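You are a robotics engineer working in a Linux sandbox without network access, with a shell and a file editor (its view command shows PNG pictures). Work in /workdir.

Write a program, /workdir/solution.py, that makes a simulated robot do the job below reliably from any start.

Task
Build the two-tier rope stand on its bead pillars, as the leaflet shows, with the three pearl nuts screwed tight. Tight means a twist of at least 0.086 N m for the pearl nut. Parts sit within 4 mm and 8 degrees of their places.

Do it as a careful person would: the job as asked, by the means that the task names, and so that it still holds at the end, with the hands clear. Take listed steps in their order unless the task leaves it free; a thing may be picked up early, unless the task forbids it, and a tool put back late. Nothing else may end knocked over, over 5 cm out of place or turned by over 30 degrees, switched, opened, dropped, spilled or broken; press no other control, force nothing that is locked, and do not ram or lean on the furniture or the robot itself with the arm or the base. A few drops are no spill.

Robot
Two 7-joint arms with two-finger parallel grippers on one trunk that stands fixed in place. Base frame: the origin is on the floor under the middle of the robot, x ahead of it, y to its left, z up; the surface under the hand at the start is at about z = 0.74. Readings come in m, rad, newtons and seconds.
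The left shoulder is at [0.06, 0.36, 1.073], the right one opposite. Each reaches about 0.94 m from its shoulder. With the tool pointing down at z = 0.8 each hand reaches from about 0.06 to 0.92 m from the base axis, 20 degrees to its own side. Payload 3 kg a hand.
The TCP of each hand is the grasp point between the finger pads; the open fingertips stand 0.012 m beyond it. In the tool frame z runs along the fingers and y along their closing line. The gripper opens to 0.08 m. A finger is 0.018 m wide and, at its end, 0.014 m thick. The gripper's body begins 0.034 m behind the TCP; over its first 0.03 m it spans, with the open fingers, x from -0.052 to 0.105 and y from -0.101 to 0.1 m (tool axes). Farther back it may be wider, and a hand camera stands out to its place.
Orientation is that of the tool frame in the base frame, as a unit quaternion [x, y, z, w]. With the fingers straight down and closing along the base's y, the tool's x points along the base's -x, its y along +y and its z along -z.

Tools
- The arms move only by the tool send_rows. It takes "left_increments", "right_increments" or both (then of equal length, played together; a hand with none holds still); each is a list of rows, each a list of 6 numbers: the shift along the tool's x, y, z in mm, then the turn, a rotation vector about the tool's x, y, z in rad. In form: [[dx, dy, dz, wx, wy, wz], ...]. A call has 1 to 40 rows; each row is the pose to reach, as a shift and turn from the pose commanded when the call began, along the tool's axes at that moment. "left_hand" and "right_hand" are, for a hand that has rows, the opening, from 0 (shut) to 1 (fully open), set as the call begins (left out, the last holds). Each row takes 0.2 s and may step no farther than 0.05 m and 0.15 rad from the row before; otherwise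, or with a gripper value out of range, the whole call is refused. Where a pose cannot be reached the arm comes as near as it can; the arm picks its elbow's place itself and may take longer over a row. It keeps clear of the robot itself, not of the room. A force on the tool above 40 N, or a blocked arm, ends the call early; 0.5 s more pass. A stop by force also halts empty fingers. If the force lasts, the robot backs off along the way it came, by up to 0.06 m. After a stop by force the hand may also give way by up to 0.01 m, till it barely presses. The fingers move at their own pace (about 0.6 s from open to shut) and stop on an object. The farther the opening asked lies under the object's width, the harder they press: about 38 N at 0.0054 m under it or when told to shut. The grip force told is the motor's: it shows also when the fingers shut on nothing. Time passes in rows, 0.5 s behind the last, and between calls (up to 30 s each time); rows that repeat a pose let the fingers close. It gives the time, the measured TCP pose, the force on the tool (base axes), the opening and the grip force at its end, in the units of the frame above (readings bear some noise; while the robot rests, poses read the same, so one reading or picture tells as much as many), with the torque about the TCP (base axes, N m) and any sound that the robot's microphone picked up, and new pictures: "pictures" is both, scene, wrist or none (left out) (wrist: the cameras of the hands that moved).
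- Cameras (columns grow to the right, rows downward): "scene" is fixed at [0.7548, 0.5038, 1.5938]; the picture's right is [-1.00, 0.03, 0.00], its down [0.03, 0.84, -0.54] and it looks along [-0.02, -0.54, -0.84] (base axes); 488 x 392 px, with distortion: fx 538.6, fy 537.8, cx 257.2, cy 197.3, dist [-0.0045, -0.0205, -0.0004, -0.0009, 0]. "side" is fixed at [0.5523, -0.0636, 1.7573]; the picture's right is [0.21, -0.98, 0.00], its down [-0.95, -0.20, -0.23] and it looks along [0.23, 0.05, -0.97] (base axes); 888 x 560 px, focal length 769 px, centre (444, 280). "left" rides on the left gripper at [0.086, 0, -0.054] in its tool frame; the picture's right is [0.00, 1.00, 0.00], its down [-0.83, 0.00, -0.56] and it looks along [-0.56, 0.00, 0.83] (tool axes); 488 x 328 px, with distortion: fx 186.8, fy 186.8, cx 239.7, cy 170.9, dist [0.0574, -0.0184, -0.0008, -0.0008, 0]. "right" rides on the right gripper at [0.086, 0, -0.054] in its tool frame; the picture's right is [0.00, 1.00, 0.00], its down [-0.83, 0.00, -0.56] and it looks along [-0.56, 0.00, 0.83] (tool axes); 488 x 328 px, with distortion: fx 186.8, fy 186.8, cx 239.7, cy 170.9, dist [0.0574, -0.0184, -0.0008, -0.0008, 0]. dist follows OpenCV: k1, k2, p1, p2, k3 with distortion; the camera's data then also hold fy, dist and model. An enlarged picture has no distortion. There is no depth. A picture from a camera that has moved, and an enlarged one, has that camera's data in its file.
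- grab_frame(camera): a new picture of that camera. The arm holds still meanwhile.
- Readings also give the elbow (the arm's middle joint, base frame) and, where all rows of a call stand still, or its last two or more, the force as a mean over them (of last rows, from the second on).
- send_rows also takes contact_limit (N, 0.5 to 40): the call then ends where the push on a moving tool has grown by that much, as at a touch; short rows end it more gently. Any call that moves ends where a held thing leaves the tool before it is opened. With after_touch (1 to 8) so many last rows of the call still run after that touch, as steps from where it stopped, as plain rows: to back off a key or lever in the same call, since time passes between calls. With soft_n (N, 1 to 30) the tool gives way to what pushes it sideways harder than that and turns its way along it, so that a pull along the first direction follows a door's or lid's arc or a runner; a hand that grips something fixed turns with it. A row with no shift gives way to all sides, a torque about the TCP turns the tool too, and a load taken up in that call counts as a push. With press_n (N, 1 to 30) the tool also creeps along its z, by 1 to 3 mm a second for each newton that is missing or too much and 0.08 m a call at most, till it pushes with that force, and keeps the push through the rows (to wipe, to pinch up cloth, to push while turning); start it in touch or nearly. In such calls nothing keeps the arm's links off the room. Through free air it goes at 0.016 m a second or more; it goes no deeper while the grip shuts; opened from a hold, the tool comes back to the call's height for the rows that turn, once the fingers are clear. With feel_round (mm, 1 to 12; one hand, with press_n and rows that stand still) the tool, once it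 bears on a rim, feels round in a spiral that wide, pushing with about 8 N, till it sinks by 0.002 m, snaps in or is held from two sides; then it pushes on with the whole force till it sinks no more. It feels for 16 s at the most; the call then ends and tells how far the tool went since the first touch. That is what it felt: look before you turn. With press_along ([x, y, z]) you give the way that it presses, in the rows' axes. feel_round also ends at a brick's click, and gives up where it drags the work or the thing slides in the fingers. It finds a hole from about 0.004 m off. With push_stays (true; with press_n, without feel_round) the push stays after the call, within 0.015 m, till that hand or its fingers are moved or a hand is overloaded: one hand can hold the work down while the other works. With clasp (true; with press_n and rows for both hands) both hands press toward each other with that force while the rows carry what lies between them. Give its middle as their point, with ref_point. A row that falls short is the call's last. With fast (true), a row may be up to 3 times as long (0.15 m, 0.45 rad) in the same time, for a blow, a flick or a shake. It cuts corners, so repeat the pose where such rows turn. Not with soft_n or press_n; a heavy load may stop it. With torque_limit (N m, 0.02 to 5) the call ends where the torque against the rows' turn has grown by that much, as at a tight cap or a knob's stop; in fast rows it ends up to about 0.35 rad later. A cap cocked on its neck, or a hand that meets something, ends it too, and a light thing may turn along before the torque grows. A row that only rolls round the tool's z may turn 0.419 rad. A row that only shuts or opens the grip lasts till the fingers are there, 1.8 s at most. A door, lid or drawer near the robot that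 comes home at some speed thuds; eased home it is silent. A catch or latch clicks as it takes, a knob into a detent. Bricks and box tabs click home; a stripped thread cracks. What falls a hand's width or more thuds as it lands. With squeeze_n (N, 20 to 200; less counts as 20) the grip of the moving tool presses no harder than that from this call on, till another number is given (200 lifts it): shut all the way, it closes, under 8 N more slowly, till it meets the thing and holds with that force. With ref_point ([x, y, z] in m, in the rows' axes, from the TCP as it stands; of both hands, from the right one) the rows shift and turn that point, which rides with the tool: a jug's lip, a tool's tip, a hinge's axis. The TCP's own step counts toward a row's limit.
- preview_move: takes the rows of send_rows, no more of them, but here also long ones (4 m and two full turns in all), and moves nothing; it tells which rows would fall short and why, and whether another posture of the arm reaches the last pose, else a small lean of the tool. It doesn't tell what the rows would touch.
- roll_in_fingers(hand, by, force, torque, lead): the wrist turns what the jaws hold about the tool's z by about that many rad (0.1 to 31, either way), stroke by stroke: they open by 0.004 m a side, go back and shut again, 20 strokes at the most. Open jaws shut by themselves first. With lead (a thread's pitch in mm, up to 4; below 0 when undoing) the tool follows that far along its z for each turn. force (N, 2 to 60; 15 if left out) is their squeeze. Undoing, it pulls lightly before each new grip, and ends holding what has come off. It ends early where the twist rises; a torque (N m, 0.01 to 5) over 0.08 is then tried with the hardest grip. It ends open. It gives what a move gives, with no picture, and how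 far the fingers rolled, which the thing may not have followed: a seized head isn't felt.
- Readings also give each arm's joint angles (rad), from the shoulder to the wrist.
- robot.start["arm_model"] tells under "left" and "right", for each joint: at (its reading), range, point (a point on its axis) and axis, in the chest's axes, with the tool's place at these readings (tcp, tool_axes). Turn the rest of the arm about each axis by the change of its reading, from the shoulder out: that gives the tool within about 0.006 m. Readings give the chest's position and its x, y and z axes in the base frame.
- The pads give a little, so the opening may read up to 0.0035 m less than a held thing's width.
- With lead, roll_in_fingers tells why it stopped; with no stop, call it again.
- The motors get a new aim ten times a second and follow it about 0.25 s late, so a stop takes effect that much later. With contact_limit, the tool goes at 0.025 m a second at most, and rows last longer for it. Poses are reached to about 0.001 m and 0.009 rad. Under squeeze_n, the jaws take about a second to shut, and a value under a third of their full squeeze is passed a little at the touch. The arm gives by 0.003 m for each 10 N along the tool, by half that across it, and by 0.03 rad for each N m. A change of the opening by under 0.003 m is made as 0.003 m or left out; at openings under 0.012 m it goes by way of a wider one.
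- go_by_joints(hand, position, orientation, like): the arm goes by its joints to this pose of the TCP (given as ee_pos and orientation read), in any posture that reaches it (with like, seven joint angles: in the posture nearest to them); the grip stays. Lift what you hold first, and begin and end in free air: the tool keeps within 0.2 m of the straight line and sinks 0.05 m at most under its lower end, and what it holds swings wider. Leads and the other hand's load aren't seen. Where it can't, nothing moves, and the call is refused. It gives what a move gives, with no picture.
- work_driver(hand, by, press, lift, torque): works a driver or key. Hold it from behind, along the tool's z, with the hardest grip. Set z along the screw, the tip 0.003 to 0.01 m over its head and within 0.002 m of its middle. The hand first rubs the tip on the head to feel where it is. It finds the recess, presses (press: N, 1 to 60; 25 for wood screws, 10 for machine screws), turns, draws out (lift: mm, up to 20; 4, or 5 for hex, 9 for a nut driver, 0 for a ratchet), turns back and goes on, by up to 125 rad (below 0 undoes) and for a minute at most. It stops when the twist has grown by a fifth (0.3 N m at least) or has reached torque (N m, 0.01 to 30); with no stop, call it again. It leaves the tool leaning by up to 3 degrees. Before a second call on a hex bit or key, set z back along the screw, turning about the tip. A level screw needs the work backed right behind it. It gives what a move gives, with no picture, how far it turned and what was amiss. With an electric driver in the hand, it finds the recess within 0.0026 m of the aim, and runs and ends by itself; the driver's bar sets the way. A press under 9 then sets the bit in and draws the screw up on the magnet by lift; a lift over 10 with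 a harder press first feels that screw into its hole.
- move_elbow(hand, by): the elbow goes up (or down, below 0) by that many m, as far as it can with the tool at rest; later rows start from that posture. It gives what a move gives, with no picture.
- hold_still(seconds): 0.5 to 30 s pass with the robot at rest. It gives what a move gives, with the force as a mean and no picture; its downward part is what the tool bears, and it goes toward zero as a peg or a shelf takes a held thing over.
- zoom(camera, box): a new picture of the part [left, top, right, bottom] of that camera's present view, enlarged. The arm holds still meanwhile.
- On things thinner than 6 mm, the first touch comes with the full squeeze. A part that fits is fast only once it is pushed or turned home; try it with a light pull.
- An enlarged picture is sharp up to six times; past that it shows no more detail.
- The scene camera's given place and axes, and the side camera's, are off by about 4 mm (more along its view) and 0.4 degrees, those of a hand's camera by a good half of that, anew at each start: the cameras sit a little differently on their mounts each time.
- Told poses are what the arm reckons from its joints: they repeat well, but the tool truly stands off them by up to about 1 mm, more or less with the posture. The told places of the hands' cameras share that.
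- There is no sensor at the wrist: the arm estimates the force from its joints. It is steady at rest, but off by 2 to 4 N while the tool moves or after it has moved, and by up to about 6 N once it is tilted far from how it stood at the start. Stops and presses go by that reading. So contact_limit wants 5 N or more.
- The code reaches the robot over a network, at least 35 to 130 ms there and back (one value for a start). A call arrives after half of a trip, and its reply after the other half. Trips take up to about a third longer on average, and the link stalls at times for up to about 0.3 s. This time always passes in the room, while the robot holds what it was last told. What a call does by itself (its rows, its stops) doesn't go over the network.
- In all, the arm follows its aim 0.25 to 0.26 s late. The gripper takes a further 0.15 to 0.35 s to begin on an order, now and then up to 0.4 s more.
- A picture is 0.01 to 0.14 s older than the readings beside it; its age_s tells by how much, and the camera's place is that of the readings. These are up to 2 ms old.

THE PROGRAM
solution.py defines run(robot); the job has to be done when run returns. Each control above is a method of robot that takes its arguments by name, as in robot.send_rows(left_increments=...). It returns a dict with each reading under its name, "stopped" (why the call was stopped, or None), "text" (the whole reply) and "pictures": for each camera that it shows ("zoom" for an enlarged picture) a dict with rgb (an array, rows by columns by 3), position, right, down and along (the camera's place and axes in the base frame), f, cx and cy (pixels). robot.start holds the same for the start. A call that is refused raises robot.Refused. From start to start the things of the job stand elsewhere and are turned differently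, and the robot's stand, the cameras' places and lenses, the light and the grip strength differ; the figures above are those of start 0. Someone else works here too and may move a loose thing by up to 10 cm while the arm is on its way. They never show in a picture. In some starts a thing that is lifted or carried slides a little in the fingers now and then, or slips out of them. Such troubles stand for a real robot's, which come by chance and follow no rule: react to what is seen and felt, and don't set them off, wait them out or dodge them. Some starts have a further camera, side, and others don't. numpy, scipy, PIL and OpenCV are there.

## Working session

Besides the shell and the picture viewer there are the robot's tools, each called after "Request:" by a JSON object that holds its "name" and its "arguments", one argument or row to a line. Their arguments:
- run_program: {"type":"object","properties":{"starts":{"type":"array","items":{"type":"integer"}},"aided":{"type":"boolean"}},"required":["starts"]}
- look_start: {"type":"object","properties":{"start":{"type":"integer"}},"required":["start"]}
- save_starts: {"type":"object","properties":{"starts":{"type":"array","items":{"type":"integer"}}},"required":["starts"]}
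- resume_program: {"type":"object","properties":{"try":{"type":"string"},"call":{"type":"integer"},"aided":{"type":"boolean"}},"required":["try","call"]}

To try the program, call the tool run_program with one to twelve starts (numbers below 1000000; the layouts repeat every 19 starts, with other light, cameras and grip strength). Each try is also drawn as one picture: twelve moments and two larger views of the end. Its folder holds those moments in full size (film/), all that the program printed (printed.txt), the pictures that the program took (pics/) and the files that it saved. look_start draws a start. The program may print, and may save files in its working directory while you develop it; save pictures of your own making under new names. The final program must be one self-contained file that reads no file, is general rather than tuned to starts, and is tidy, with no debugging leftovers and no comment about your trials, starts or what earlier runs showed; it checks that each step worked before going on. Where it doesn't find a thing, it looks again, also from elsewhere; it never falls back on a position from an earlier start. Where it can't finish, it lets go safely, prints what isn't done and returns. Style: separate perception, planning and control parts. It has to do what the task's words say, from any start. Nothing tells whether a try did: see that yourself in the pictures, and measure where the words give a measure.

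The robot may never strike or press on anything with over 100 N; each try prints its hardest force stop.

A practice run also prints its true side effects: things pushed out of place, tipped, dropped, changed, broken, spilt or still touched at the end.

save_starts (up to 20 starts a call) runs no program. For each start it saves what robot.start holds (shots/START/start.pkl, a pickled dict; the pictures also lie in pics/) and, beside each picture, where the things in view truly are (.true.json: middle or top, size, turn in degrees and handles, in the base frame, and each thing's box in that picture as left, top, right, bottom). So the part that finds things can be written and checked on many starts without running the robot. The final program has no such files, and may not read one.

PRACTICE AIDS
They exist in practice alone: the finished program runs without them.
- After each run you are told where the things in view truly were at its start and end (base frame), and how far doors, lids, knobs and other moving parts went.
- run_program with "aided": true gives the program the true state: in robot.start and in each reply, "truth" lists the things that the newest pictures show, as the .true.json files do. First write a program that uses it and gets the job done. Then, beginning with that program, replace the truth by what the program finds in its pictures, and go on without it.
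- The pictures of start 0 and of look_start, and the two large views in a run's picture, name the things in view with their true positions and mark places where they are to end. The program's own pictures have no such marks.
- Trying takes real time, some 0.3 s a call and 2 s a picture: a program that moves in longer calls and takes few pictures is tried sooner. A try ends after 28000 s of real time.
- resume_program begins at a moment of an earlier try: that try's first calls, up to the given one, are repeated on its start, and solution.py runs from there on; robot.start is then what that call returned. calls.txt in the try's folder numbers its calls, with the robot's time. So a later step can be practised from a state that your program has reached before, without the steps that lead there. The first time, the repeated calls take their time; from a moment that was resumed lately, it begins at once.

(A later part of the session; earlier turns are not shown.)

```bash
cd /workdir; cat src/a_head.py src/b1_view.py src/b2_shapes.py
```

```text
"""Builds the two-tier rope stand: three pillars of beads, the small tray, three pearl nuts.

The file has four parts: what is known of the parts and the hand, perception,
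planning, and control (the hands, then the steps of the job).
Lengths are in metres, angles in radians, places in the base frame.
"""
from collections import Counter
from dataclasses import dataclass, field
from functools import cached_property, partial, reduce
from itertools import combinations_with_replacement, product

import cv2
import numpy as np
from scipy.spatial.distance import cdist
from scipy.spatial.transform import Rotation

# ======================================================================================
# The parts and the hand
# ======================================================================================

NAMES = {"large": "large tray", "small": "small tray", "blue": "blue bead", "pearl": "pearl bead", "nut": "nut"}
LAYERS = ("blue", "pearl", "blue")  # the leaflet's order of beads, from below

BEAD_RADIUS, BEAD_HEIGHT, BEAD_FACE = 0.0154, 0.026, 0.0096
BALL_RADIUS, BALL_HEIGHT, COLLAR_RADIUS, COLLAR_HEIGHT = 0.013, 0.023, 0.012, 0.015
ROD_RADIUS, ROD_TOP, ROD_CIRCLE, STUD_LENGTH = 0.00295, 0.1035, 0.044, 0.009
ROPE_RADIUS = 0.0028
THREAD_PITCH, THREAD_TRAVEL = 0.001, 0.006

# Of the trays: the blue rope's centre line, and the top of the floor.
RIM_RADIUS = {"large": 0.089, "small": 0.075}
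RIM_HEIGHT = {"large": 0.0346, "small": 0.0198}
FLOOR = {"large": 0.010, "small": 0.006}
PILLAR_TOP = FLOOR["large"] + len(LAYERS) * BEAD_HEIGHT

# The height of each thing's place over the ground, when it stands and when it lies on its side.
STANDING = {"blue": BEAD_HEIGHT / 2, "pearl": BEAD_HEIGHT / 2, "nut": BALL_HEIGHT, "large": 0.0, "small": 0.0}
LYING = {"blue": BEAD_RADIUS, "pearl": BEAD_RADIUS, "nut": BALL_RADIUS}

TABLE_HEIGHT = 0.74
FULL_OPENING = 0.08
FINGERTIP = 0.012  # how far the fingers reach beyond the TCP
UP = np.array([0.0, 0.0, 1.0])
THIRD = 2 * np.pi / 3


class Setback(Exception):
    """A step did not work out; it may be tried again after a new look."""


def unit(v):
    return v / np.linalg.norm(v, axis=-1, keepdims=True)


def heading(angle):
    """Level unit vectors at these angles."""
    angle = np.asarray(angle, float)
    return np.stack([np.cos(angle), np.sin(angle), np.zeros_like(angle)], -1)


def circle(count):
    return heading(np.linspace(0, 2 * np.pi, count, endpoint=False))


def wrap(angle, period=2 * np.pi):
    return (angle + period / 2) % period - period / 2


def rotation(vector):
    return Rotation.from_rotvec(vector).as_matrix()


def apart(a, b):
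    """The level distance between places."""
    return np.linalg.norm(np.asarray(a)[..., :2] - np.asarray(b)[..., :2], axis=-1)


def balls(places, radius):
    """Rows of x, y, z, radius."""
    places = np.reshape(places, (-1, 3))
    return np.c_[places, np.full(len(places), radius)]


def balls_of(things):
    return np.concatenate([np.zeros((0, 4))] + [thing.balls for thing in things])


@dataclass(eq=False, frozen=True)
class Thing:
    """A rigid thing. The place is the middle of a bead or of a nut's pearl, or of a tray's underside."""
    kind: str
    place: np.ndarray
    turn: np.ndarray = field(default_factory=lambda: np.eye(3))

    @property
    def is_tray(self):
        return self.kind in RIM_RADIUS

    @property
    def axis(self):
        return self.turn[:, 2]

    @property
    def tilt(self):
        return np.arccos(np.clip(self.axis[2], -1, 1))

    @property
    def stands(self):
        return self.tilt < 0.05

    @property
    def yaw(self):
        return np.arctan2(self.turn[1, 0], self.turn[0, 0])

    @cached_property
    def balls(self):
        """Balls that stand for its body."""
        if self.kind == "nut":
            return np.r_[balls(self.place, BALL_RADIUS), balls(self.at(-0.013 * UP), 0.0135)]
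        if not self.is_tray:
            return balls(self.place, BEAD_RADIUS + 0.0005)
        radius = RIM_RADIUS[self.kind]
        wall = [radius * circle(90) + height * UP for height in np.arange(RIM_HEIGHT[self.kind], 0.002, -0.0056)]
        floor = np.mgrid[-6:7, -6:7, 0:1].reshape(3, -1).T * 0.014
        floor = floor[np.linalg.norm(floor, axis=1) < radius] + (FLOOR[self.kind] - 0.004) * UP
        return balls(self.at(np.concatenate(wall + [floor])), ROPE_RADIUS + 0.0003)

    def at(self, local):
        return self.place + np.asarray(local) @ self.turn.T

    def sites(self, height):
        """A tray's three rods or holes, at this height over its underside."""
        return self.at(ROD_CIRCLE * circle(3) + height * UP)

    def moved(self, shift, spin=(0.0, 0.0, 0.0)):
        return Thing(self.kind, self.place + shift, rotation(spin) @ self.turn)

    def flipped(self):
        return self.moved(0.0, np.pi * self.turn[:, 0])

    def within(self, frame):
        """The same thing in the axes of another."""
        return Thing(self.kind, (self.place - frame.place) @ frame.turn, frame.turn.T @ self.turn)

    def on(self, frame):
        """Undoes `within`."""
        return Thing(self.kind, frame.at(self.place), frame.turn @ self.turn)


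@dataclass
class World:
    """What is believed to be where."""
    board: float = TABLE_HEIGHT
    stand: Thing = None  # the large tray with its rods
    stand_lost: bool = True
    loose: list = field(default_factory=list)
    held: dict = field(default_factory=dict)  # by hand, in its tool frame
    ground: list = field(default_factory=list)  # places where things stood at first
    beads_on: list = field(default_factory=lambda: [0, 0, 0])
    top_on: bool = False
    nut_turn: dict = field(default_factory=dict)  # by rod: how far its nut has been turned
    tight: set = field(default_factory=set)

    def bead_seat(self, rod, layer):
        return Thing(LAYERS[layer], self.stand.sites(FLOOR["large"] + (layer + 0.5) * BEAD_HEIGHT)[rod])

    def top_seat(self):
        return Thing("small", self.stand.at(PILLAR_TOP * UP), self.stand.turn)

    def nut_seat(self, rod):
        """Where the nut is, or will be at first, on its way down the thread."""
        left = max(THREAD_TRAVEL - self.nut_turn.get(rod, 0.0) / (2 * np.pi) * THREAD_PITCH, 0.0)
        return Thing("nut", self.stand.sites(PILLAR_TOP + FLOOR["small"] + left + BALL_HEIGHT)[rod])

    def open_seats(self):
        """By rod, the seats that the leaflet fills next."""
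        layer = min(self.beads_on)
        if layer < len(LAYERS):
            return {rod: self.bead_seat(rod, layer) for rod in range(3) if self.beads_on[rod] == layer}
        if not self.top_on:
            return {0: self.top_seat()}
        return {rod: self.nut_seat(rod) for rod in range(3) if rod not in self.nut_turn}

    def fill(self, rod):
        """Notes that the open seat of this rod has its part."""
        kind = self.open_seats()[rod].kind
        if kind == "small":
            self.top_on = True
        elif kind == "nut":
            self.nut_turn[rod] = 0.0
        else:
            self.beads_on[rod] += 1

    def fitted(self):
        """All that is on the rods."""
        beads = [self.bead_seat(rod, layer) for rod in range(3) for layer in range(self.beads_on[rod])]
        return beads + ([self.top_seat()] if self.top_on else []) + [self.nut_seat(rod) for rod in self.nut_turn]

    def missing(self):
        """The kinds of which fewer are accounted for than the job takes."""
        known = Counter(thing.kind for thing in self.loose + self.fitted() + list(self.held.values()))
        return set(Counter(3 * LAYERS + ("small",) + 3 * ("nut",)) - known) | ({"large"} if self.stand_lost else set())

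    def obstacles(self, without=()):
        """All that is on the board, as balls, less these loose things."""
        found = [balls_of(thing for thing in self.loose if thing not in without), balls_of(self.fitted())]
        if self.stand:
            heights = np.arange(ROD_TOP - ROD_RADIUS, FLOOR["large"], -0.006)
            found += [self.stand.balls, balls([self.stand.sites(height) for height in heights], ROD_RADIUS)]
        return np.concatenate(found)


def tool_in(readings, side):
    turn = Rotation.from_quat(readings[side + "_orientation"]).as_matrix()
    return Thing("tool", np.array(readings[side + "_ee_pos"], float), turn)


def finger_boxes(opening):
    """The fingers as boxes in the tool frame, each as its low and its high corner."""
    boxes = []
    for thick, z_low, z_high in ((0.0145, -0.006, FINGERTIP), (0.021, -0.018, -0.006), (0.027, -0.034, -0.018)):
        boxes.append([(-0.01, opening / 2, z_low), (0.01, opening / 2 + thick, z_high)])
        boxes.append([(-0.01, -opening / 2 - thick, z_low), (0.01, -opening / 2, z_high)])
    return np.array(boxes)


BODY_BOXES = np.array([
    [(-0.026, -0.104, -0.110), (0.026, 0.104, -0.034)],  # palm
    [(-0.053, -0.018, -0.100), (-0.026, 0.018, -0.048)],  # block on its back
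    [(0.072, -0.015, -0.085), (0.110, 0.015, -0.046)],  # camera
    [(0.026, -0.007, -0.110), (0.072, 0.007, -0.065)],  # its stalk
    [(-0.075, -0.090, -0.250), (0.075, 0.090, -0.110)],  # wrist
])


# ======================================================================================
# Perception: pictures, and fitting outlines to their edges
# ======================================================================================

def sample(image, pixels):
    """The image between its pixels; `pixels` is rows x columns x 2."""
    return cv2.remap(image, pixels.astype(np.float32), None, cv2.INTER_LINEAR, borderMode=cv2.BORDER_REPLICATE)


def gradient(image):
    return (cv2.Sobel(image, -1, 1, 0) + 1j * cv2.Sobel(image, -1, 0, 1)) / 8


def crests(strength, angle):
    """Where an edge is stronger than to either side of it."""
    here = np.dstack(np.meshgrid(np.arange(strength.shape[1]), np.arange(strength.shape[0])))
    across = np.dstack([np.cos(angle), np.sin(angle)])
    return (strength >= sample(strength, here + across)) & (strength >= sample(strength, here - across))


class View:
    """One picture of a hand's camera, free of distortion, with the tool as it stood."""

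    def __init__(self, picture, camera, tool, opening):
        self.camera, self.tool, self.opening = camera, tool, opening
        self.focal = np.array([picture["f"], picture.get("fy", picture["f"])])
        self.centre = np.array([picture["cx"], picture["cy"]])
        self.rgb = np.asarray(picture["rgb"], np.float32)
        self.size = np.array(self.rgb.shape[1::-1])
        self.usable = np.ones(self.rgb.shape[:2], np.uint8)
        if picture.get("dist") is not None:
            matrix = np.r_[np.c_[np.diag(self.focal), self.centre], [UP]]
            source = cv2.initUndistortRectifyMap(
                matrix, np.asarray(picture["dist"], float), None, matrix, tuple(self.size.tolist()), cv2.CV_32FC2)[0]
            self.rgb = sample(self.rgb, source)
            self.usable &= ((source > 0) & (source < self.size - 1)).all(2)
        self.usable[:3] = self.usable[-3:] = self.usable[:, :3] = self.usable[:, -3:] = 0
        self.free = self.usable.copy()  # less the fingers
        for box in finger_boxes(opening):
            corners = self.project(tool.at(np.array(np.meshgrid(*box.T)).reshape(3, -1).T))
            cv2.fillConvexPoly(self.free, cv2.convexHull(corners.astype(np.int32)), 0)
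        self._blurred = {}

    def project(self, points):
        local = (points - self.camera.place) @ self.camera.turn
        return self.centre + self.focal * local[..., :2] / np.maximum(local[..., 2:], 0.005)

    def on_level(self, pixels, level):
        """Where the rays through these pixels meet a level; far off if they don't."""
        rays = np.c_[(pixels - self.centre) / self.focal, np.ones(len(pixels))] @ self.camera.turn.T
        return self.camera.place + rays * (level - self.camera.place[2]) / np.minimum(rays[:, 2:], -1e-3)

    def look_up(self, image, pixels):
        """The nearest pixels' values; the border stands for all beyond it."""
        index = np.clip(np.rint(pixels).astype(int), 0, self.size - 1)
        return image[index[..., 1], index[..., 0]]

    def sees(self, points, blockers=()):
        """Whether points are in the picture and behind neither the fingers nor these balls."""
        seen = self.look_up(self.free, self.project(points)) > 0
        blockers = np.reshape(blockers, (-1, 4))
        sight, to_ball = points - self.camera.place, blockers[:, :3] - self.camera.place
        length, ahead = np.linalg.norm(sight, axis=1, keepdims=True), unit(sight) @ to_ball.T
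        nearest = np.clip(ahead, 0, length)
        return seen & ((to_ball ** 2).sum(1) - nearest * (2 * ahead - nearest) > blockers[:, 3] ** 2).all(1)

    @cached_property
    def tone(self):
        """Logarithmic colour, in which a shadow changes neither contrast nor hue."""
        return np.log(cv2.GaussianBlur(self.rgb, (0, 0), 1.0) + 12)

    @cached_property
    def hue(self):
        return self.tone - self.tone.mean(2, keepdims=True)

    @cached_property
    def blueness(self):
        return self.tone[..., 2] - self.tone[..., 0]

    @cached_property
    def edges(self):
        """Thin edges as complex numbers up to 1: of any colour (angles doubled), and around blue."""
        doubled = (gradient(self.tone) ** 2).sum(2)
        strength = np.sqrt(np.abs(doubled)).astype(np.float32)
        faint = max(2.5 * np.percentile(strength, 30), 0.012)
        any_colour = crests(strength, np.angle(doubled) / 2) * doubled / (strength ** 2 + faint ** 2)
        outward = -gradient(cv2.GaussianBlur(self.blueness, (0, 0), 0.8))
        strength = np.abs(outward).astype(np.float32)
        around_blue = crests(strength, np.angle(outward)) * outward * strength / (strength ** 2 + 0.04 ** 2)
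        return np.dstack([any_colour, around_blue]).astype(np.complex64)

    def soft_edges(self, blur):
        """The edges, widened to about so many pixels."""
        blur = 2 ** (np.round(2 * np.log2(np.clip(blur, 1, 16))) / 2)
        if blur not in self._blurred:
            soft = cv2.GaussianBlur(self.edges.view(np.float32), (0, 0), blur) * np.float32(2.4 * blur)
            soft = soft.view(np.complex64)
            self._blurred[blur] = soft / np.maximum(np.abs(soft), 1) * self.usable[..., None]
        return self._blurred[blur]


@dataclass
class Outline:
    """Points of a thing where a view should show an edge, with the edge's outward direction there."""
    view: View
    points: np.ndarray
    normals: np.ndarray  # in the picture, as complex numbers
    blue: np.ndarray  # where the inside is known to be the bluer side

    def __add__(self, other):
        return Outline(self.view, np.r_[self.points, other.points], np.r_[self.normals, other.normals],
                       np.r_[self.blue, other.blue])

    def only(self, kept):
        return Outline(self.view, self.points[kept], self.normals[kept], self.blue[kept])

    def visible(self, blockers=()):
        return self.only(self.view.sees(self.points, blockers))

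    @cached_property
    def pixels(self):
        return self.view.project(self.points)

    def motion(self, pivot, freedom):
        """How the pixels move with each of the freedoms, given as rows of a shift and a spin."""
        moves = freedom[:, None, :3] + np.cross(freedom[:, None, 3:], self.points - pivot)
        return (self.view.project(self.points + 0.01 * moves) - self.pixels) / 0.01

    def match(self, pixels, blur):
        """How well each of these pixels lies on an edge of the right direction, up to 1."""
        found = self.view.look_up(self.view.soft_edges(blur), pixels)
        return np.where(self.blue, found[..., 1] / self.normals, found[..., 0] / self.normals ** 2).real

    def offsets(self, reach):
        """How far outside each point the clearest near edge lies, in pixels, and how clear it is."""
        steps = np.arange(-reach - 2, reach + 2.1, 0.5)
        spots = self.normals[:, None, None] * (steps + 1j * np.arange(-2, 3)[:, None])
        spots = self.pixels[:, None, None] + np.stack([spots.real, spots.imag], -1)
        profile = sample(self.view.rgb, spots.reshape(len(spots), -1, 2)).reshape(*spots.shape[:3], 3).mean(1)
        slope = (profile[:, 4:] - profile[:, :-4]) / (profile.mean(1, keepdims=True) + 12)
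        strength = np.linalg.norm(slope, axis=2) * ~(self.blue[:, None] & (slope[..., 2] > slope[..., 0]))
        before, here, after = strength[:, :-2], strength[:, 1:-1], strength[:, 2:]
        steps = steps[3:-3]
        merit = here * (here >= np.maximum(before, after)) * np.exp(-(steps / reach) ** 2)
        best = np.arange(len(merit)), merit.argmax(1)
        between = 0.25 * (after - before)[best] / np.maximum((2 * here - before - after)[best], 1e-6)
        return steps[best[1]] + np.clip(between, -0.25, 0.25), merit[best] ** 2 / (merit[best] ** 2 + 0.06 ** 2)


def freedoms(shift, spin=0.0, axes=np.eye(3)):
    """How far a thing may be off along and about these axes, as rows of a shift and a spin."""
    spread = np.r_[np.broadcast_to(shift, 3), np.broadcast_to(spin, 3)]
    return (spread[:, None] * np.kron(np.eye(2), axes.T))[spread > 0]


def fit(guess, freedom, outlines_of):
    """Moves a thing within its freedoms till its outlines lie on edges. Gives it and the share that do."""
    random = np.random.default_rng(0)
    count = len(freedom)

    def state(change):
        thing = guess.moved(*np.split(change @ freedom, 2))
        outlines = [outline for outline in outlines_of(thing) if len(outline.points) >= 6]
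        return thing, outlines, [outline.motion(thing.place, freedom) for outline in outlines]

    # A shrinking random search finds the right edges among all others.
    change, spread = np.zeros(count), np.eye(count)
    for _ in range(7):
        _, outlines, motions = state(change)
        if not outlines:
            return guess, 0.0
        trials = random.multivariate_normal(np.zeros(count), spread, 700)
        merit = -0.004 * ((change + trials) ** 2).sum(1)
        for outline, motion in zip(outlines, motions):
            moves = np.tensordot(trials, motion, 1)
            merit += outline.match(outline.pixels + moves, 0.3 * moves.std()).mean(1) / len(outlines)
        best = trials[np.argsort(merit)[-14:]]
        change = change + best.mean(0)
        spread = np.atleast_2d(np.cov(best.T)) + 0.04 * spread

    # Weighted least squares then settles it between the pixels.
    for reach in (4, 3, 2, 2):
        _, outlines, motions = state(change)
        stiffness, pull = np.eye(count), -change
        for outline, motion in zip(outlines, motions):
            offset, clear = outline.offsets(reach)
            across = motion[..., 0] * outline.normals.real + motion[..., 1] * outline.normals.imag
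            weight = 40 / len(offset) * clear / (1 + (2.5 * offset / reach) ** 2)
            stiffness += across * weight @ across.T
            pull += across * weight @ offset
        change = change + np.linalg.solve(stiffness, pull)
    thing, outlines, _ = state(change)
    shares = [max(outline.match(outline.pixels, 1.4).mean(), 0.01) for outline in outlines]
    return thing, np.exp(np.mean(np.log(shares))) if shares else 0.0


# ======================================================================================
# Perception: what the parts look like
# ======================================================================================

def lathe(profile):
    """Points on the round body with these (radius, height) rings."""
    return np.concatenate([radius * circle(72) + height * UP for radius, height in profile])


BEAD_SHAPE = lathe((np.sqrt(BEAD_RADIUS ** 2 * (1 - s ** 2) + BEAD_FACE ** 2 * s ** 2), s * BEAD_HEIGHT / 2)
                   for s in np.linspace(-1, 1, 15))
BALL_SHAPE = lathe((BALL_RADIUS * np.cos(a), BALL_RADIUS * np.sin(a)) for a in np.linspace(-1.5, 1.5, 25))
COLLAR_SHAPE = lathe([(COLLAR_RADIUS, -BALL_HEIGHT), (COLLAR_RADIUS, COLLAR_HEIGHT - BALL_HEIGHT)])
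TOP_SHAPE = lathe((RIM_RADIUS["small"] + 0.005, height) for height in (-0.002, RIM_HEIGHT["small"] + 0.004))
TIP_RINGS = [(0.002, 0.0), (ROD_RADIUS, -0.0016)]
BEAD_HOLE_RINGS = [(0.0049, BEAD_HEIGHT / 2), (0.0037, BEAD_HEIGHT / 2 - 0.0012)]
TRAY_HOLE_RINGS = [(0.00505, 0.0), (0.0041, -0.0011)]

# Edges of one fingertip in the tool frame, y counted from the pad.
PAD_EDGES = 0.001 * np.array([
    [(8.46, 1.00, 9.52), (8.46, 13.00, 9.52)],
    [(8.46, 9.56, 7.42), (8.46, 9.58, -4.88)],
    [(8.46, 14.31, 7.42), (8.46, 14.42, -4.88)],
    [(7.46, 8.45, -5.73), (-8.54, 9.19, -5.03)],
    [(-9.54, 8.50, -5.45), (-9.54, 1.50, -5.35)],
])


def joined(outlines):
    return reduce(Outline.__add__, outlines)


def contour(view, cloud, count):
    """The outline of the convex body around these points."""
    pixels = view.project(cloud)
    loop = cv2.convexHull(pixels.astype(np.float32), returnPoints=False)[:, 0]
    loop = np.r_[loop, loop[0]]
    sides = np.diff(pixels[loop] @ [1, 1j])
    run = np.r_[0, np.cumsum(np.abs(sides))]
    marks = (np.arange(count) + 0.5) / count * run[-1]
    points = np.stack([np.interp(marks, run, cloud[loop, k]) for k in range(3)], 1)
    along = sides[np.searchsorted(run, marks) - 1]
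    return Outline(view, points, -1j * along / np.abs(along), np.zeros(count, bool))


def line_edge(view, points, tangents, blue=False):
    along = (view.project(points + 1e-4 * tangents) - view.project(points)) @ [1, 1j] + 1e-12
    return Outline(view, points, -1j * along / np.abs(along), np.full(len(points), blue))


def outside(outline, cloud):
    """The part of an outline that is not in front of or behind the convex body around these points."""
    hull = cv2.convexHull(outline.view.project(cloud).astype(np.float32))
    return outline.only([cv2.pointPolygonTest(hull, pixel, False) < 0 for pixel in outline.pixels.tolist()])


def bead_outline(view, bead):
    """The bead's contour and, if one is turned to the camera, a face with its hole."""
    outline = contour(view, bead.at(BEAD_SHAPE), 72)
    facing = unit(view.camera.place - bead.place) @ bead.axis
    if abs(facing) > 0.35:
        for ring in [(BEAD_FACE, BEAD_HEIGHT / 2)] + BEAD_HOLE_RINGS:
            outline += contour(view, bead.at(np.sign(facing) * lathe([ring])), 16)
    return outline


def nut_outline(view, nut):
    ball, collar = nut.at(BALL_SHAPE), nut.at(COLLAR_SHAPE)
    return outside(contour(view, ball, 72), collar) + outside(contour(view, collar, 72), ball)


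def part_outline(view, part):
    return nut_outline(view, part) if part.kind == "nut" else bead_outline(view, part)


def rim_outline(view, tray):
    """Both sides of the blue rope."""
    middle = tray.at(RIM_RADIUS[tray.kind] * circle(72) + RIM_HEIGHT[tray.kind] * UP)
    tangents = np.cross(tray.axis, unit(middle - middle.mean(0)))
    aside = ROPE_RADIUS * unit(np.cross(tangents, middle - view.camera.place))
    return line_edge(view, middle + aside, tangents, True) + line_edge(view, middle - aside, -tangents, True)


def rod_outline(view, stand, rod, bare):
    """The top of a rod, over this length."""
    tip = stand.sites(ROD_TOP)[rod]
    stud = tip + lathe(TIP_RINGS + [(ROD_RADIUS, -STUD_LENGTH)])
    outline = contour(view, tip + lathe(TIP_RINGS[:1]), 10) + contour(view, stud, 24)
    if bare > STUD_LENGTH:
        shaft = tip + lathe([(ROD_RADIUS, -STUD_LENGTH), (ROD_RADIUS, -bare)])
        outline += outside(contour(view, shaft, 8 + int(bare / 0.002)), stud)
    return outline


def holes_outline(view, tray):
    return joined(contour(view, site + lathe([ring]) @ tray.turn.T, 16)
                  for site in tray.sites(FLOOR["small"]) for ring in TRAY_HOLE_RINGS)


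def pads_outline(view, tool):
    outlines = []
    for side in (1, -1):
        for ends in PAD_EDGES:
            ends = tool.at((ends + [0, view.opening / 2, 0]) * [1, side, 1])
            outlines.append(line_edge(view, np.linspace(*ends, 12), unit(ends[1] - ends[0])))
    outline = joined(outlines)
    return outline.only(view.look_up(view.usable, outline.pixels) > 0)
```

```bash
cd /workdir; cat src/b3_find.py src/b4_eye.py
```

```text
# ======================================================================================
# Perception: finding and measuring the parts
# ======================================================================================

BLUE = 0.25  # log(blue / red) above which a colour counts as blue
RING = circle(48)[:, :2]
SIGHT = 0.42  # beyond this distance a hand's camera shows too little of a bead


def locate_camera(views):
    """The camera's true place in the tool frame, from close views of both fingertips, and the fit's share."""
    tool = views[0].tool
    tool, share = fit(tool, freedoms(0.003, 0.004), lambda t: [pads_outline(view, t) for view in views])
    return views[0].camera.within(tool), share


def is_blue(view, place):
    inside = place + 0.008 * circle(12) @ view.camera.turn.T
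    return np.median(view.look_up(view.blueness, view.project(inside))) > BLUE


def round_spots(view, level, blockers=()):
    """Places over this level where something of a bead's size and roundness shows, the clearest first."""
    pixels = np.mgrid[4:view.size[0] - 4:1.5, 4:view.size[1] - 4:1.5].reshape(2, -1).T
    places = view.on_level(pixels, level + BEAD_RADIUS)
    places = places[np.linalg.norm(places - view.camera.place, axis=1) < SIGHT]
    places = places[view.sees(places, blockers)]
    sight = unit(places - view.camera.place)
    aside = unit(np.cross(sight, view.camera.turn[:, 1]))
    around = circle(20)[:, :2] @ np.stack([aside, np.cross(sight, aside)], 1)
    merit = np.zeros(len(places))
    for radius in (BEAD_RADIUS, BALL_RADIUS + 0.0005):
        ring = view.project(places[:, None] + radius * around)
        normals = 1j * (np.roll(ring, 1, 1) - np.roll(ring, -1, 1)) @ [1, 1j]
        normals /= np.abs(normals)
        found = view.look_up(view.soft_edges(1.4) * view.free[..., None], ring)
        for match in (found[..., 0] / normals ** 2, found[..., 1] / normals):
            merit = np.maximum(merit, match.real.mean(1))
    spots = []
    while merit.max(initial=0) > 0.42:
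        best = merit.argmax()
        hues = [view.look_up(view.hue, view.project(places[best] + radius * around[best])) for radius in (0.007, 0.021)]
        if np.linalg.norm(np.subtract(*np.median(hues, 1))) > 0.04:  # a shadow has the hue of what is around it
            spots.append(places[best])
        merit[apart(places, places[best]) < 0.022] = 0
    return spots


def best_fit(fits):
    """The first of these fits, unless a later and freer one is clearly better."""
    return reduce(lambda best, other: other if other[1] > best[1] + 0.07 else best, fits)


def fit_part(view, guess, freedom, blockers=()):
    """Like `fit` for a bead or nut; the share counts less if little of it is in view."""
    part, share = fit(guess, freedom, lambda moved: [part_outline(view, moved).visible(blockers)])
    shown = len(part_outline(view, part).visible(blockers).points)
    return part, share * min(shown / 50, 1.0) * (is_blue(view, part.place) == (part.kind == "blue"))


def recognise(view, spot, blockers=()):
    """The bead or nut, standing or lying, that a close view shows near this spot, or None."""
    sight = unit(spot - view.camera.place)
    slide = np.r_[sight, 0, 0, 0] * 0.008
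    kinds = ["blue"] if is_blue(view, spot) else ["pearl", "nut"]

    def best_of(guesses, spin):
        fits = [fit_part(view, guess, np.r_[freedoms(0.0025, spin, guess.turn), [slide]], blockers)
                for guess in guesses]
        return max(fits, key=lambda found: found[1])

    found = best_of([Thing(kind, spot + sight / sight[2] * (STANDING[kind] - BEAD_RADIUS)) for kind in kinds], 0.0)
    if found[1] < 0.75:
        lying = [Thing(kind, spot, rotation(np.pi / 2 * way)) for kind in kinds
                 for way in circle(12)[:12 if kind == "nut" else 6]]
        found = best_fit([found, best_of(lying, (0.25, 0.25, 0.0))])
    part, share = found
    if part.kind != "nut" and part.axis[2] < 0:
        part = part.flipped()
    return part if share > 0.45 else None


def blue_rings(view, count=3):
    """The clearest ellipses of thin blue in a view, each as the matrix of its cone of rays."""
    random = np.random.default_rng(0)
    blue = (view.blueness > BLUE).astype(np.uint8) & view.free
    depth = cv2.distanceTransform(blue, cv2.DIST_L2, 5)
    ridge = np.argwhere((depth > 0) & (depth > cv2.dilate(depth, np.ones((5, 5))) - 0.5))[:, ::-1].astype(np.float32)
    for _ in range(count):
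        if len(ridge) < 60:
            return
        best, best_merit = None, 0.3
        for _ in range(4000):
            near = ridge[np.linalg.norm(ridge - random.choice(ridge), axis=1) < random.uniform(80, 400)]
            middle, axes, angle = cv2.fitEllipse(near[random.integers(len(near), size=5)])
            if not (np.isfinite([*middle, angle]).all() and 30 < min(axes) <= max(axes) < 600):
                continue
            shape = rotation(np.radians(angle) * UP)[:2, :2] * axes / 2
            on, within, beyond = view.look_up(blue, middle + np.multiply.outer([1, 0.8, 1.2], RING @ shape.T)).mean(1)
            if on - within - beyond > best_merit:
                best, best_merit = (np.array(middle), shape), on - within - beyond
        if best is None:
            return
        to_circle = np.linalg.solve(best[1], np.c_[np.diag(view.focal), view.centre - best[0]])
        yield to_circle.T @ to_circle - np.outer(UP, UP)
        ridge = ridge[np.abs(np.linalg.norm(np.linalg.solve(best[1], (ridge - best[0]).T), axis=0) - 1) > 0.12]


def trays_behind(view, cone, kind):
    """The two poses of a tray whose rim would give this cone of rays."""
    (low, mid, high), axes = np.linalg.eigh(cone)
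    for sign in (1, -1):
        normal = unit(axes @ [np.sqrt(mid - low), 0, sign * np.sqrt(high - mid)])
        middle = np.linalg.solve(cone, normal)
        middle *= RIM_RADIUS[kind] * mid / np.sqrt(-low * high) / (normal @ middle)
        if middle[2] > 0:
            normal = -normal
        axis = view.camera.turn @ normal
        turn = Rotation.align_vectors([axis], [UP])[0].as_matrix()
        yield Thing(kind, view.camera.at(middle * np.sign(middle[2])) - RIM_HEIGHT[kind] * axis, turn)


def fit_rim(view, guess, freedom, blockers=()):
    """Like `fit` for a tray's rim; the share is 0 unless a good part of it is in view."""
    tray, share = fit(guess, freedom, lambda moved: [rim_outline(view, moved).visible(blockers)])
    return tray, share * (len(rim_outline(view, tray).visible(blockers).points) >= 40)


def best_yaw(tray, outline_of):
    """The tray, turned about its axis to where its rods or holes fit best."""
    def merit(turned):
        outline = outline_of(turned)
        return outline.match(outline.pixels, 1.4).sum()
    return max((tray.moved(0.0, angle * tray.axis) for angle in np.arange(-THIRD / 2, THIRD / 2, 0.025)), key=merit)


def rods_outline(view, stand, world, blockers=()):
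    """What shows of the rods, or of the nuts on them, if the stand is here."""
    outlines = []
    for rod in range(3):
        bare = STUD_LENGTH if world.top_on else ROD_TOP - FLOOR["large"] - world.beads_on[rod] * BEAD_HEIGHT
        if rod in world.nut_turn:
            outlines.append(nut_outline(view, world.nut_seat(rod).within(world.stand).on(stand)))
        else:
            outlines.append(rod_outline(view, stand, rod, bare))
    return joined(outlines).visible(blockers)


def fit_stand(views, guess, freedom, world, blockers=()):
    """The stand from its rods and from the uppermost rim, which only the first view is to show."""
    def outlines_of(stand):
        upper = Thing("small", stand.at(PILLAR_TOP * UP)) if world.top_on else stand
        rim = rim_outline(views[0], upper).visible(blockers)
        return [rim] + [rods_outline(view, stand, world, blockers) for view in views]
    return fit(guess, freedom, outlines_of)


def fit_top(view, close, guess, freedom, blockers=()):
    """The small tray from its rim and, in the close view, its holes; two of them have to show."""
    tray, share = fit(guess, freedom, lambda moved: [
        rim_outline(view, moved).visible(blockers), holes_outline(close, moved).visible(blockers)])
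    return tray, share * (close.sees(tray.sites(FLOOR["small"]), blockers).sum() >= 2)


# ======================================================================================
# Perception: a hand's camera
# ======================================================================================

SURE = 0.4  # the share of an outline that has to lie on edges
ARM_REACH = 0.9


class Eye:
    """Takes pictures with one hand's camera and keeps the world up to date with what they show."""

    def __init__(self, robot, side, world, shoulders):
        self.robot, self.side, self.world, self.shoulders = robot, side, world, shoulders
        told = robot.start["pictures"][side]
        axes = Rotation.from_matrix(np.transpose([told["right"], told["down"], told["along"]])).as_matrix()
        self.mount = Thing("camera", np.array(told["position"]), axes).within(tool_in(robot.start, side))
        self.calibrated = False
        self.view = None

    def look(self):
        """Takes a wide view once the arm has come to rest."""
        readings = self.robot.hold_still(seconds=0.5)
        tool = tool_in(readings, self.side)
        picture = self.robot.grab_frame(camera=self.side)["pictures"][self.side]
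        self.view = View(picture, self.mount.on(tool), tool, readings[self.side + "_width"])

    def close_up(self, place, radius):
        """An enlarged view of what is within this radius of a place."""
        view = self.view
        depth = max((place - view.camera.place) @ view.camera.axis, radius)
        half = view.size * np.clip(radius / depth * view.focal[1] / view.size[1], 1 / 12, 1 / 2)
        middle = np.clip(view.project(place), half, view.size - half)
        box = np.rint(np.r_[middle - half, middle + half]).astype(int).tolist()
        picture = self.robot.zoom(camera=self.side, box=box)["pictures"]["zoom"]
        return View(picture, view.camera, view.tool, view.opening)

    def calibrate(self):
        """Finds where the camera truly sits on the hand, by the open fingertips."""
        self.look()
        tips = self.view.tool.at(np.outer([1, -1], [0, 0.575 * self.view.opening, 0]))
        mount, share = locate_camera([self.close_up(tip, 0.02) for tip in tips])
        if share > 0.5:
            self.mount, self.calibrated = mount, True

    def _in_hand(self):
        return [self.world.held[self.side].on(self.view.tool)] if self.side in self.world.held else []

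    def _blockers(self, without=()):
        return np.r_[self.world.obstacles(without), balls_of(self._in_hand())]

    def _round_blockers(self):
        """Beads and nuts only: what may hide a rod or a rim, but is neither."""
        things = self.world.loose + self.world.fitted() + self._in_hand()
        return balls_of(thing for thing in things if not thing.is_tray)

    # ---- looking for things ----

    def search(self):
        """Looks for whatever is not accounted for."""
        self.look()
        if self.world.stand_lost:
            self._find_stand()
        if self.world.stand_lost:
            return
        for rod, seat in self.world.open_seats().items():
            if seat.kind in self.world.missing() and self.sees_on(seat):
                self.world.fill(rod)
        if "small" in self.world.missing():
            self._find_top()
        self.note_parts()

    def _rims(self, kind):
        """Trays of this kind that the view's blue rings could belong to, with no regard to their turn."""
        for cone in blue_rings(self.view):
            for guess in trays_behind(self.view, cone, kind):
                if guess.tilt < 1.1 and -0.03 < guess.place[2] - self.world.board < 0.14:
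                    slide = np.r_[0.008 * unit(guess.place - self.view.camera.place), 0, 0, 0]
                    freedom = np.r_[freedoms(0.003, (0.06, 0.06, 0.0), guess.turn), [slide]]
                    tray, share = fit_rim(self.view, guess, freedom, self._round_blockers())
                    if share > SURE:
                        yield tray

    def _find_stand(self):
        world = self.world
        for rim in self._rims("small" if world.top_on else "large"):
            place = rim.place - PILLAR_TOP * world.top_on * UP
            if rim.tilt > 0.08 or abs(place[2] - world.board) > 0.025:
                continue
            guess = Thing("large", place, world.stand.turn if world.stand else np.eye(3))
            guess = best_yaw(guess, lambda stand: rods_outline(self.view, stand, world))
            stand, share = fit_stand([self.view], guess, freedoms(0.002, (0.0, 0.0, 0.02)), world)
            if share > SURE + 0.05:
                world.stand, world.stand_lost, world.board = stand, False, stand.place[2]
                return

    def _find_top(self):
        found, blockers = [], self._round_blockers()
        for rim in self._rims("small"):
            close = self.close_up(rim.place, 0.065)
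            guess = best_yaw(rim, lambda tray: holes_outline(close, tray).visible(blockers))
            found.append(fit_top(self.view, close, guess, freedoms(0.002, 0.02), blockers))
        tray, share = max(found, key=lambda fitted: fitted[1], default=(None, 0.0))
        if share > SURE + 0.05:
            self.world.loose.append(self._at_rest(tray))

    @staticmethod
    def _at_rest(tray):
        """A tray that seems all but level is level."""
        return Thing(tray.kind, tray.place, rotation(tray.yaw * UP)) if tray.tilt < 0.03 else tray

    def note_parts(self, trusted=None):
        """Takes a closer look at each bead or nut that shows where none was, or not where one was."""
        view, world = self.view, self.world
        hiding = balls_of(thing for thing in world.fitted() + self._in_hand() if not thing.is_tray)
        spots = round_spots(view, world.board, hiding)
        if world.top_on and "nut" in world.missing():
            on_top = round_spots(view, world.top_seat().place[2] + FLOOR["small"], hiding)
            spots += [spot for spot in on_top if apart(spot, world.stand.place) < RIM_RADIUS["small"]]
        confirmed = []
        for part in [thing for thing in world.loose if not thing.is_tray]:
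            expected = view.on_level(view.project(part.place[None]), world.board + BEAD_RADIUS)[0]
            around = part.place + 0.018 * circle(12) @ view.camera.turn.T
            near = np.linalg.norm(part.place - view.camera.place) < 0.8 * SIGHT
            if part is trusted or any(apart(spot, expected) < 0.007 for spot in spots):
                confirmed.append(part)
            elif near and view.sees(around, self._blockers([part])).all():
                world.loose.remove(part)
                spots.append(expected)
        for spot in spots:
            if apart(spot, self.shoulders).min() > ARM_REACH or not view.sees(spot[None], balls_of(confirmed))[0]:
                continue
            stale = [thing for thing in world.loose if not thing.is_tray and apart(thing.place, spot) < 0.02]
            part = recognise(self.close_up(spot, 0.03), spot, self._blockers(stale))
            if part and all(np.linalg.norm(part.place - other.place) > 0.02 for other in confirmed + world.fitted()):
                world.loose = [thing for thing in world.loose if thing not in stale] + [part]
                confirmed.append(part)

    # ---- measuring things that are known ----

    def measure_loose(self, thing):
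        """A loose thing's exact pose, from close by."""
        self.look()
        tilt = 0.0 if thing.stands else 0.08
        if thing.is_tray:
            freedom = freedoms(0.003, (tilt / 2, tilt / 2, 0.03), thing.turn)
            found, share = fit_top(self.view, self.close_up(thing.place, 0.065), thing, freedom, self._round_blockers())
        else:
            freedom = freedoms(0.003, (tilt, tilt, 0.0), thing.turn)
            found, share = fit_part(self.close_up(thing.place, 0.028), thing, freedom, self._blockers([thing]))
        there = share > SURE + 0.1
        self.world.loose.remove(thing)
        if there:
            self.world.loose.append(found)
        self.note_parts(trusted=found)
        if not there:
            raise Setback(f"the {NAMES[thing.kind]} is not where it was")
        return found

    def measure_stand(self, close_views=()):
        """Places the stand anew by the last view and by these close ones."""
        world, blockers = self.world, self._round_blockers()
        covers = [thing.at(TOP_SHAPE) for thing in self._in_hand() if thing.is_tray]
        if covers:  # only a part of the rim shows beside a tray in the hand
            stand, share = fit(world.stand, freedoms((0.003, 0.003, 0.0007)), lambda moved: [
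                outside(rim_outline(self.view, moved).visible(blockers), covers[0])])
        else:
            views = [self.view, *close_views]
            stand, share = best_fit(
                fit_stand(views, world.stand, freedoms((shift, shift, 0.001), (0.0, 0.0, spin)), world, blockers)
                for shift, spin in ((0.003, 0.02), (0.008, 0.1)))
        if share < SURE:
            world.stand_lost = True
            raise Setback("the stand is not where it was")
        world.stand = stand
        return stand

    def measure_held(self):
        """Finds how the held thing sits in the fingers, which may have let it slide. Gives the close view."""
        tool, thing = self.view.tool, self._in_hand()[0]
        if thing.is_tray:
            close = self.close_up(thing.place, 0.065)
            fits = [fit_top(self.view, close, thing, freedoms(*spread)) for spread in ((0.002, 0.025), (0.006, 0.12))]
        else:
            close = self.close_up(thing.place - 0.006 * UP, 0.03)
            fits = [fit_part(close, thing, freedoms((0.0025, 0.0007, 0.0025), (0.0, spin, 0.0), tool.turn))
                    for spin in (0.0, 0.25)]
        found, share = best_fit(fits)
        if share > SURE:
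            self.world.held[self.side] = found.within(tool)
        return close

    def sees_on(self, seat):
        """The thing that the last view shows on this seat, or None."""
        if not self.view.sees(seat.place[None])[0]:
            return None
        if seat.is_tray:
            found, share = fit_rim(self.view, seat, freedoms(0.002, (0.02, 0.02, 0.0)), self._round_blockers())
        else:
            others = [thing for thing in self.world.fitted() if not thing.is_tray and apart(thing.place, seat.place) > 0.01]
            found, share = fit_part(self.close_up(seat.place, 0.03), seat, freedoms(0.0015), balls_of(others))
        placed = np.linalg.norm(found.place - seat.place) < 0.004 and found.stands
        return found if placed and share > SURE - 0.05 else None
```

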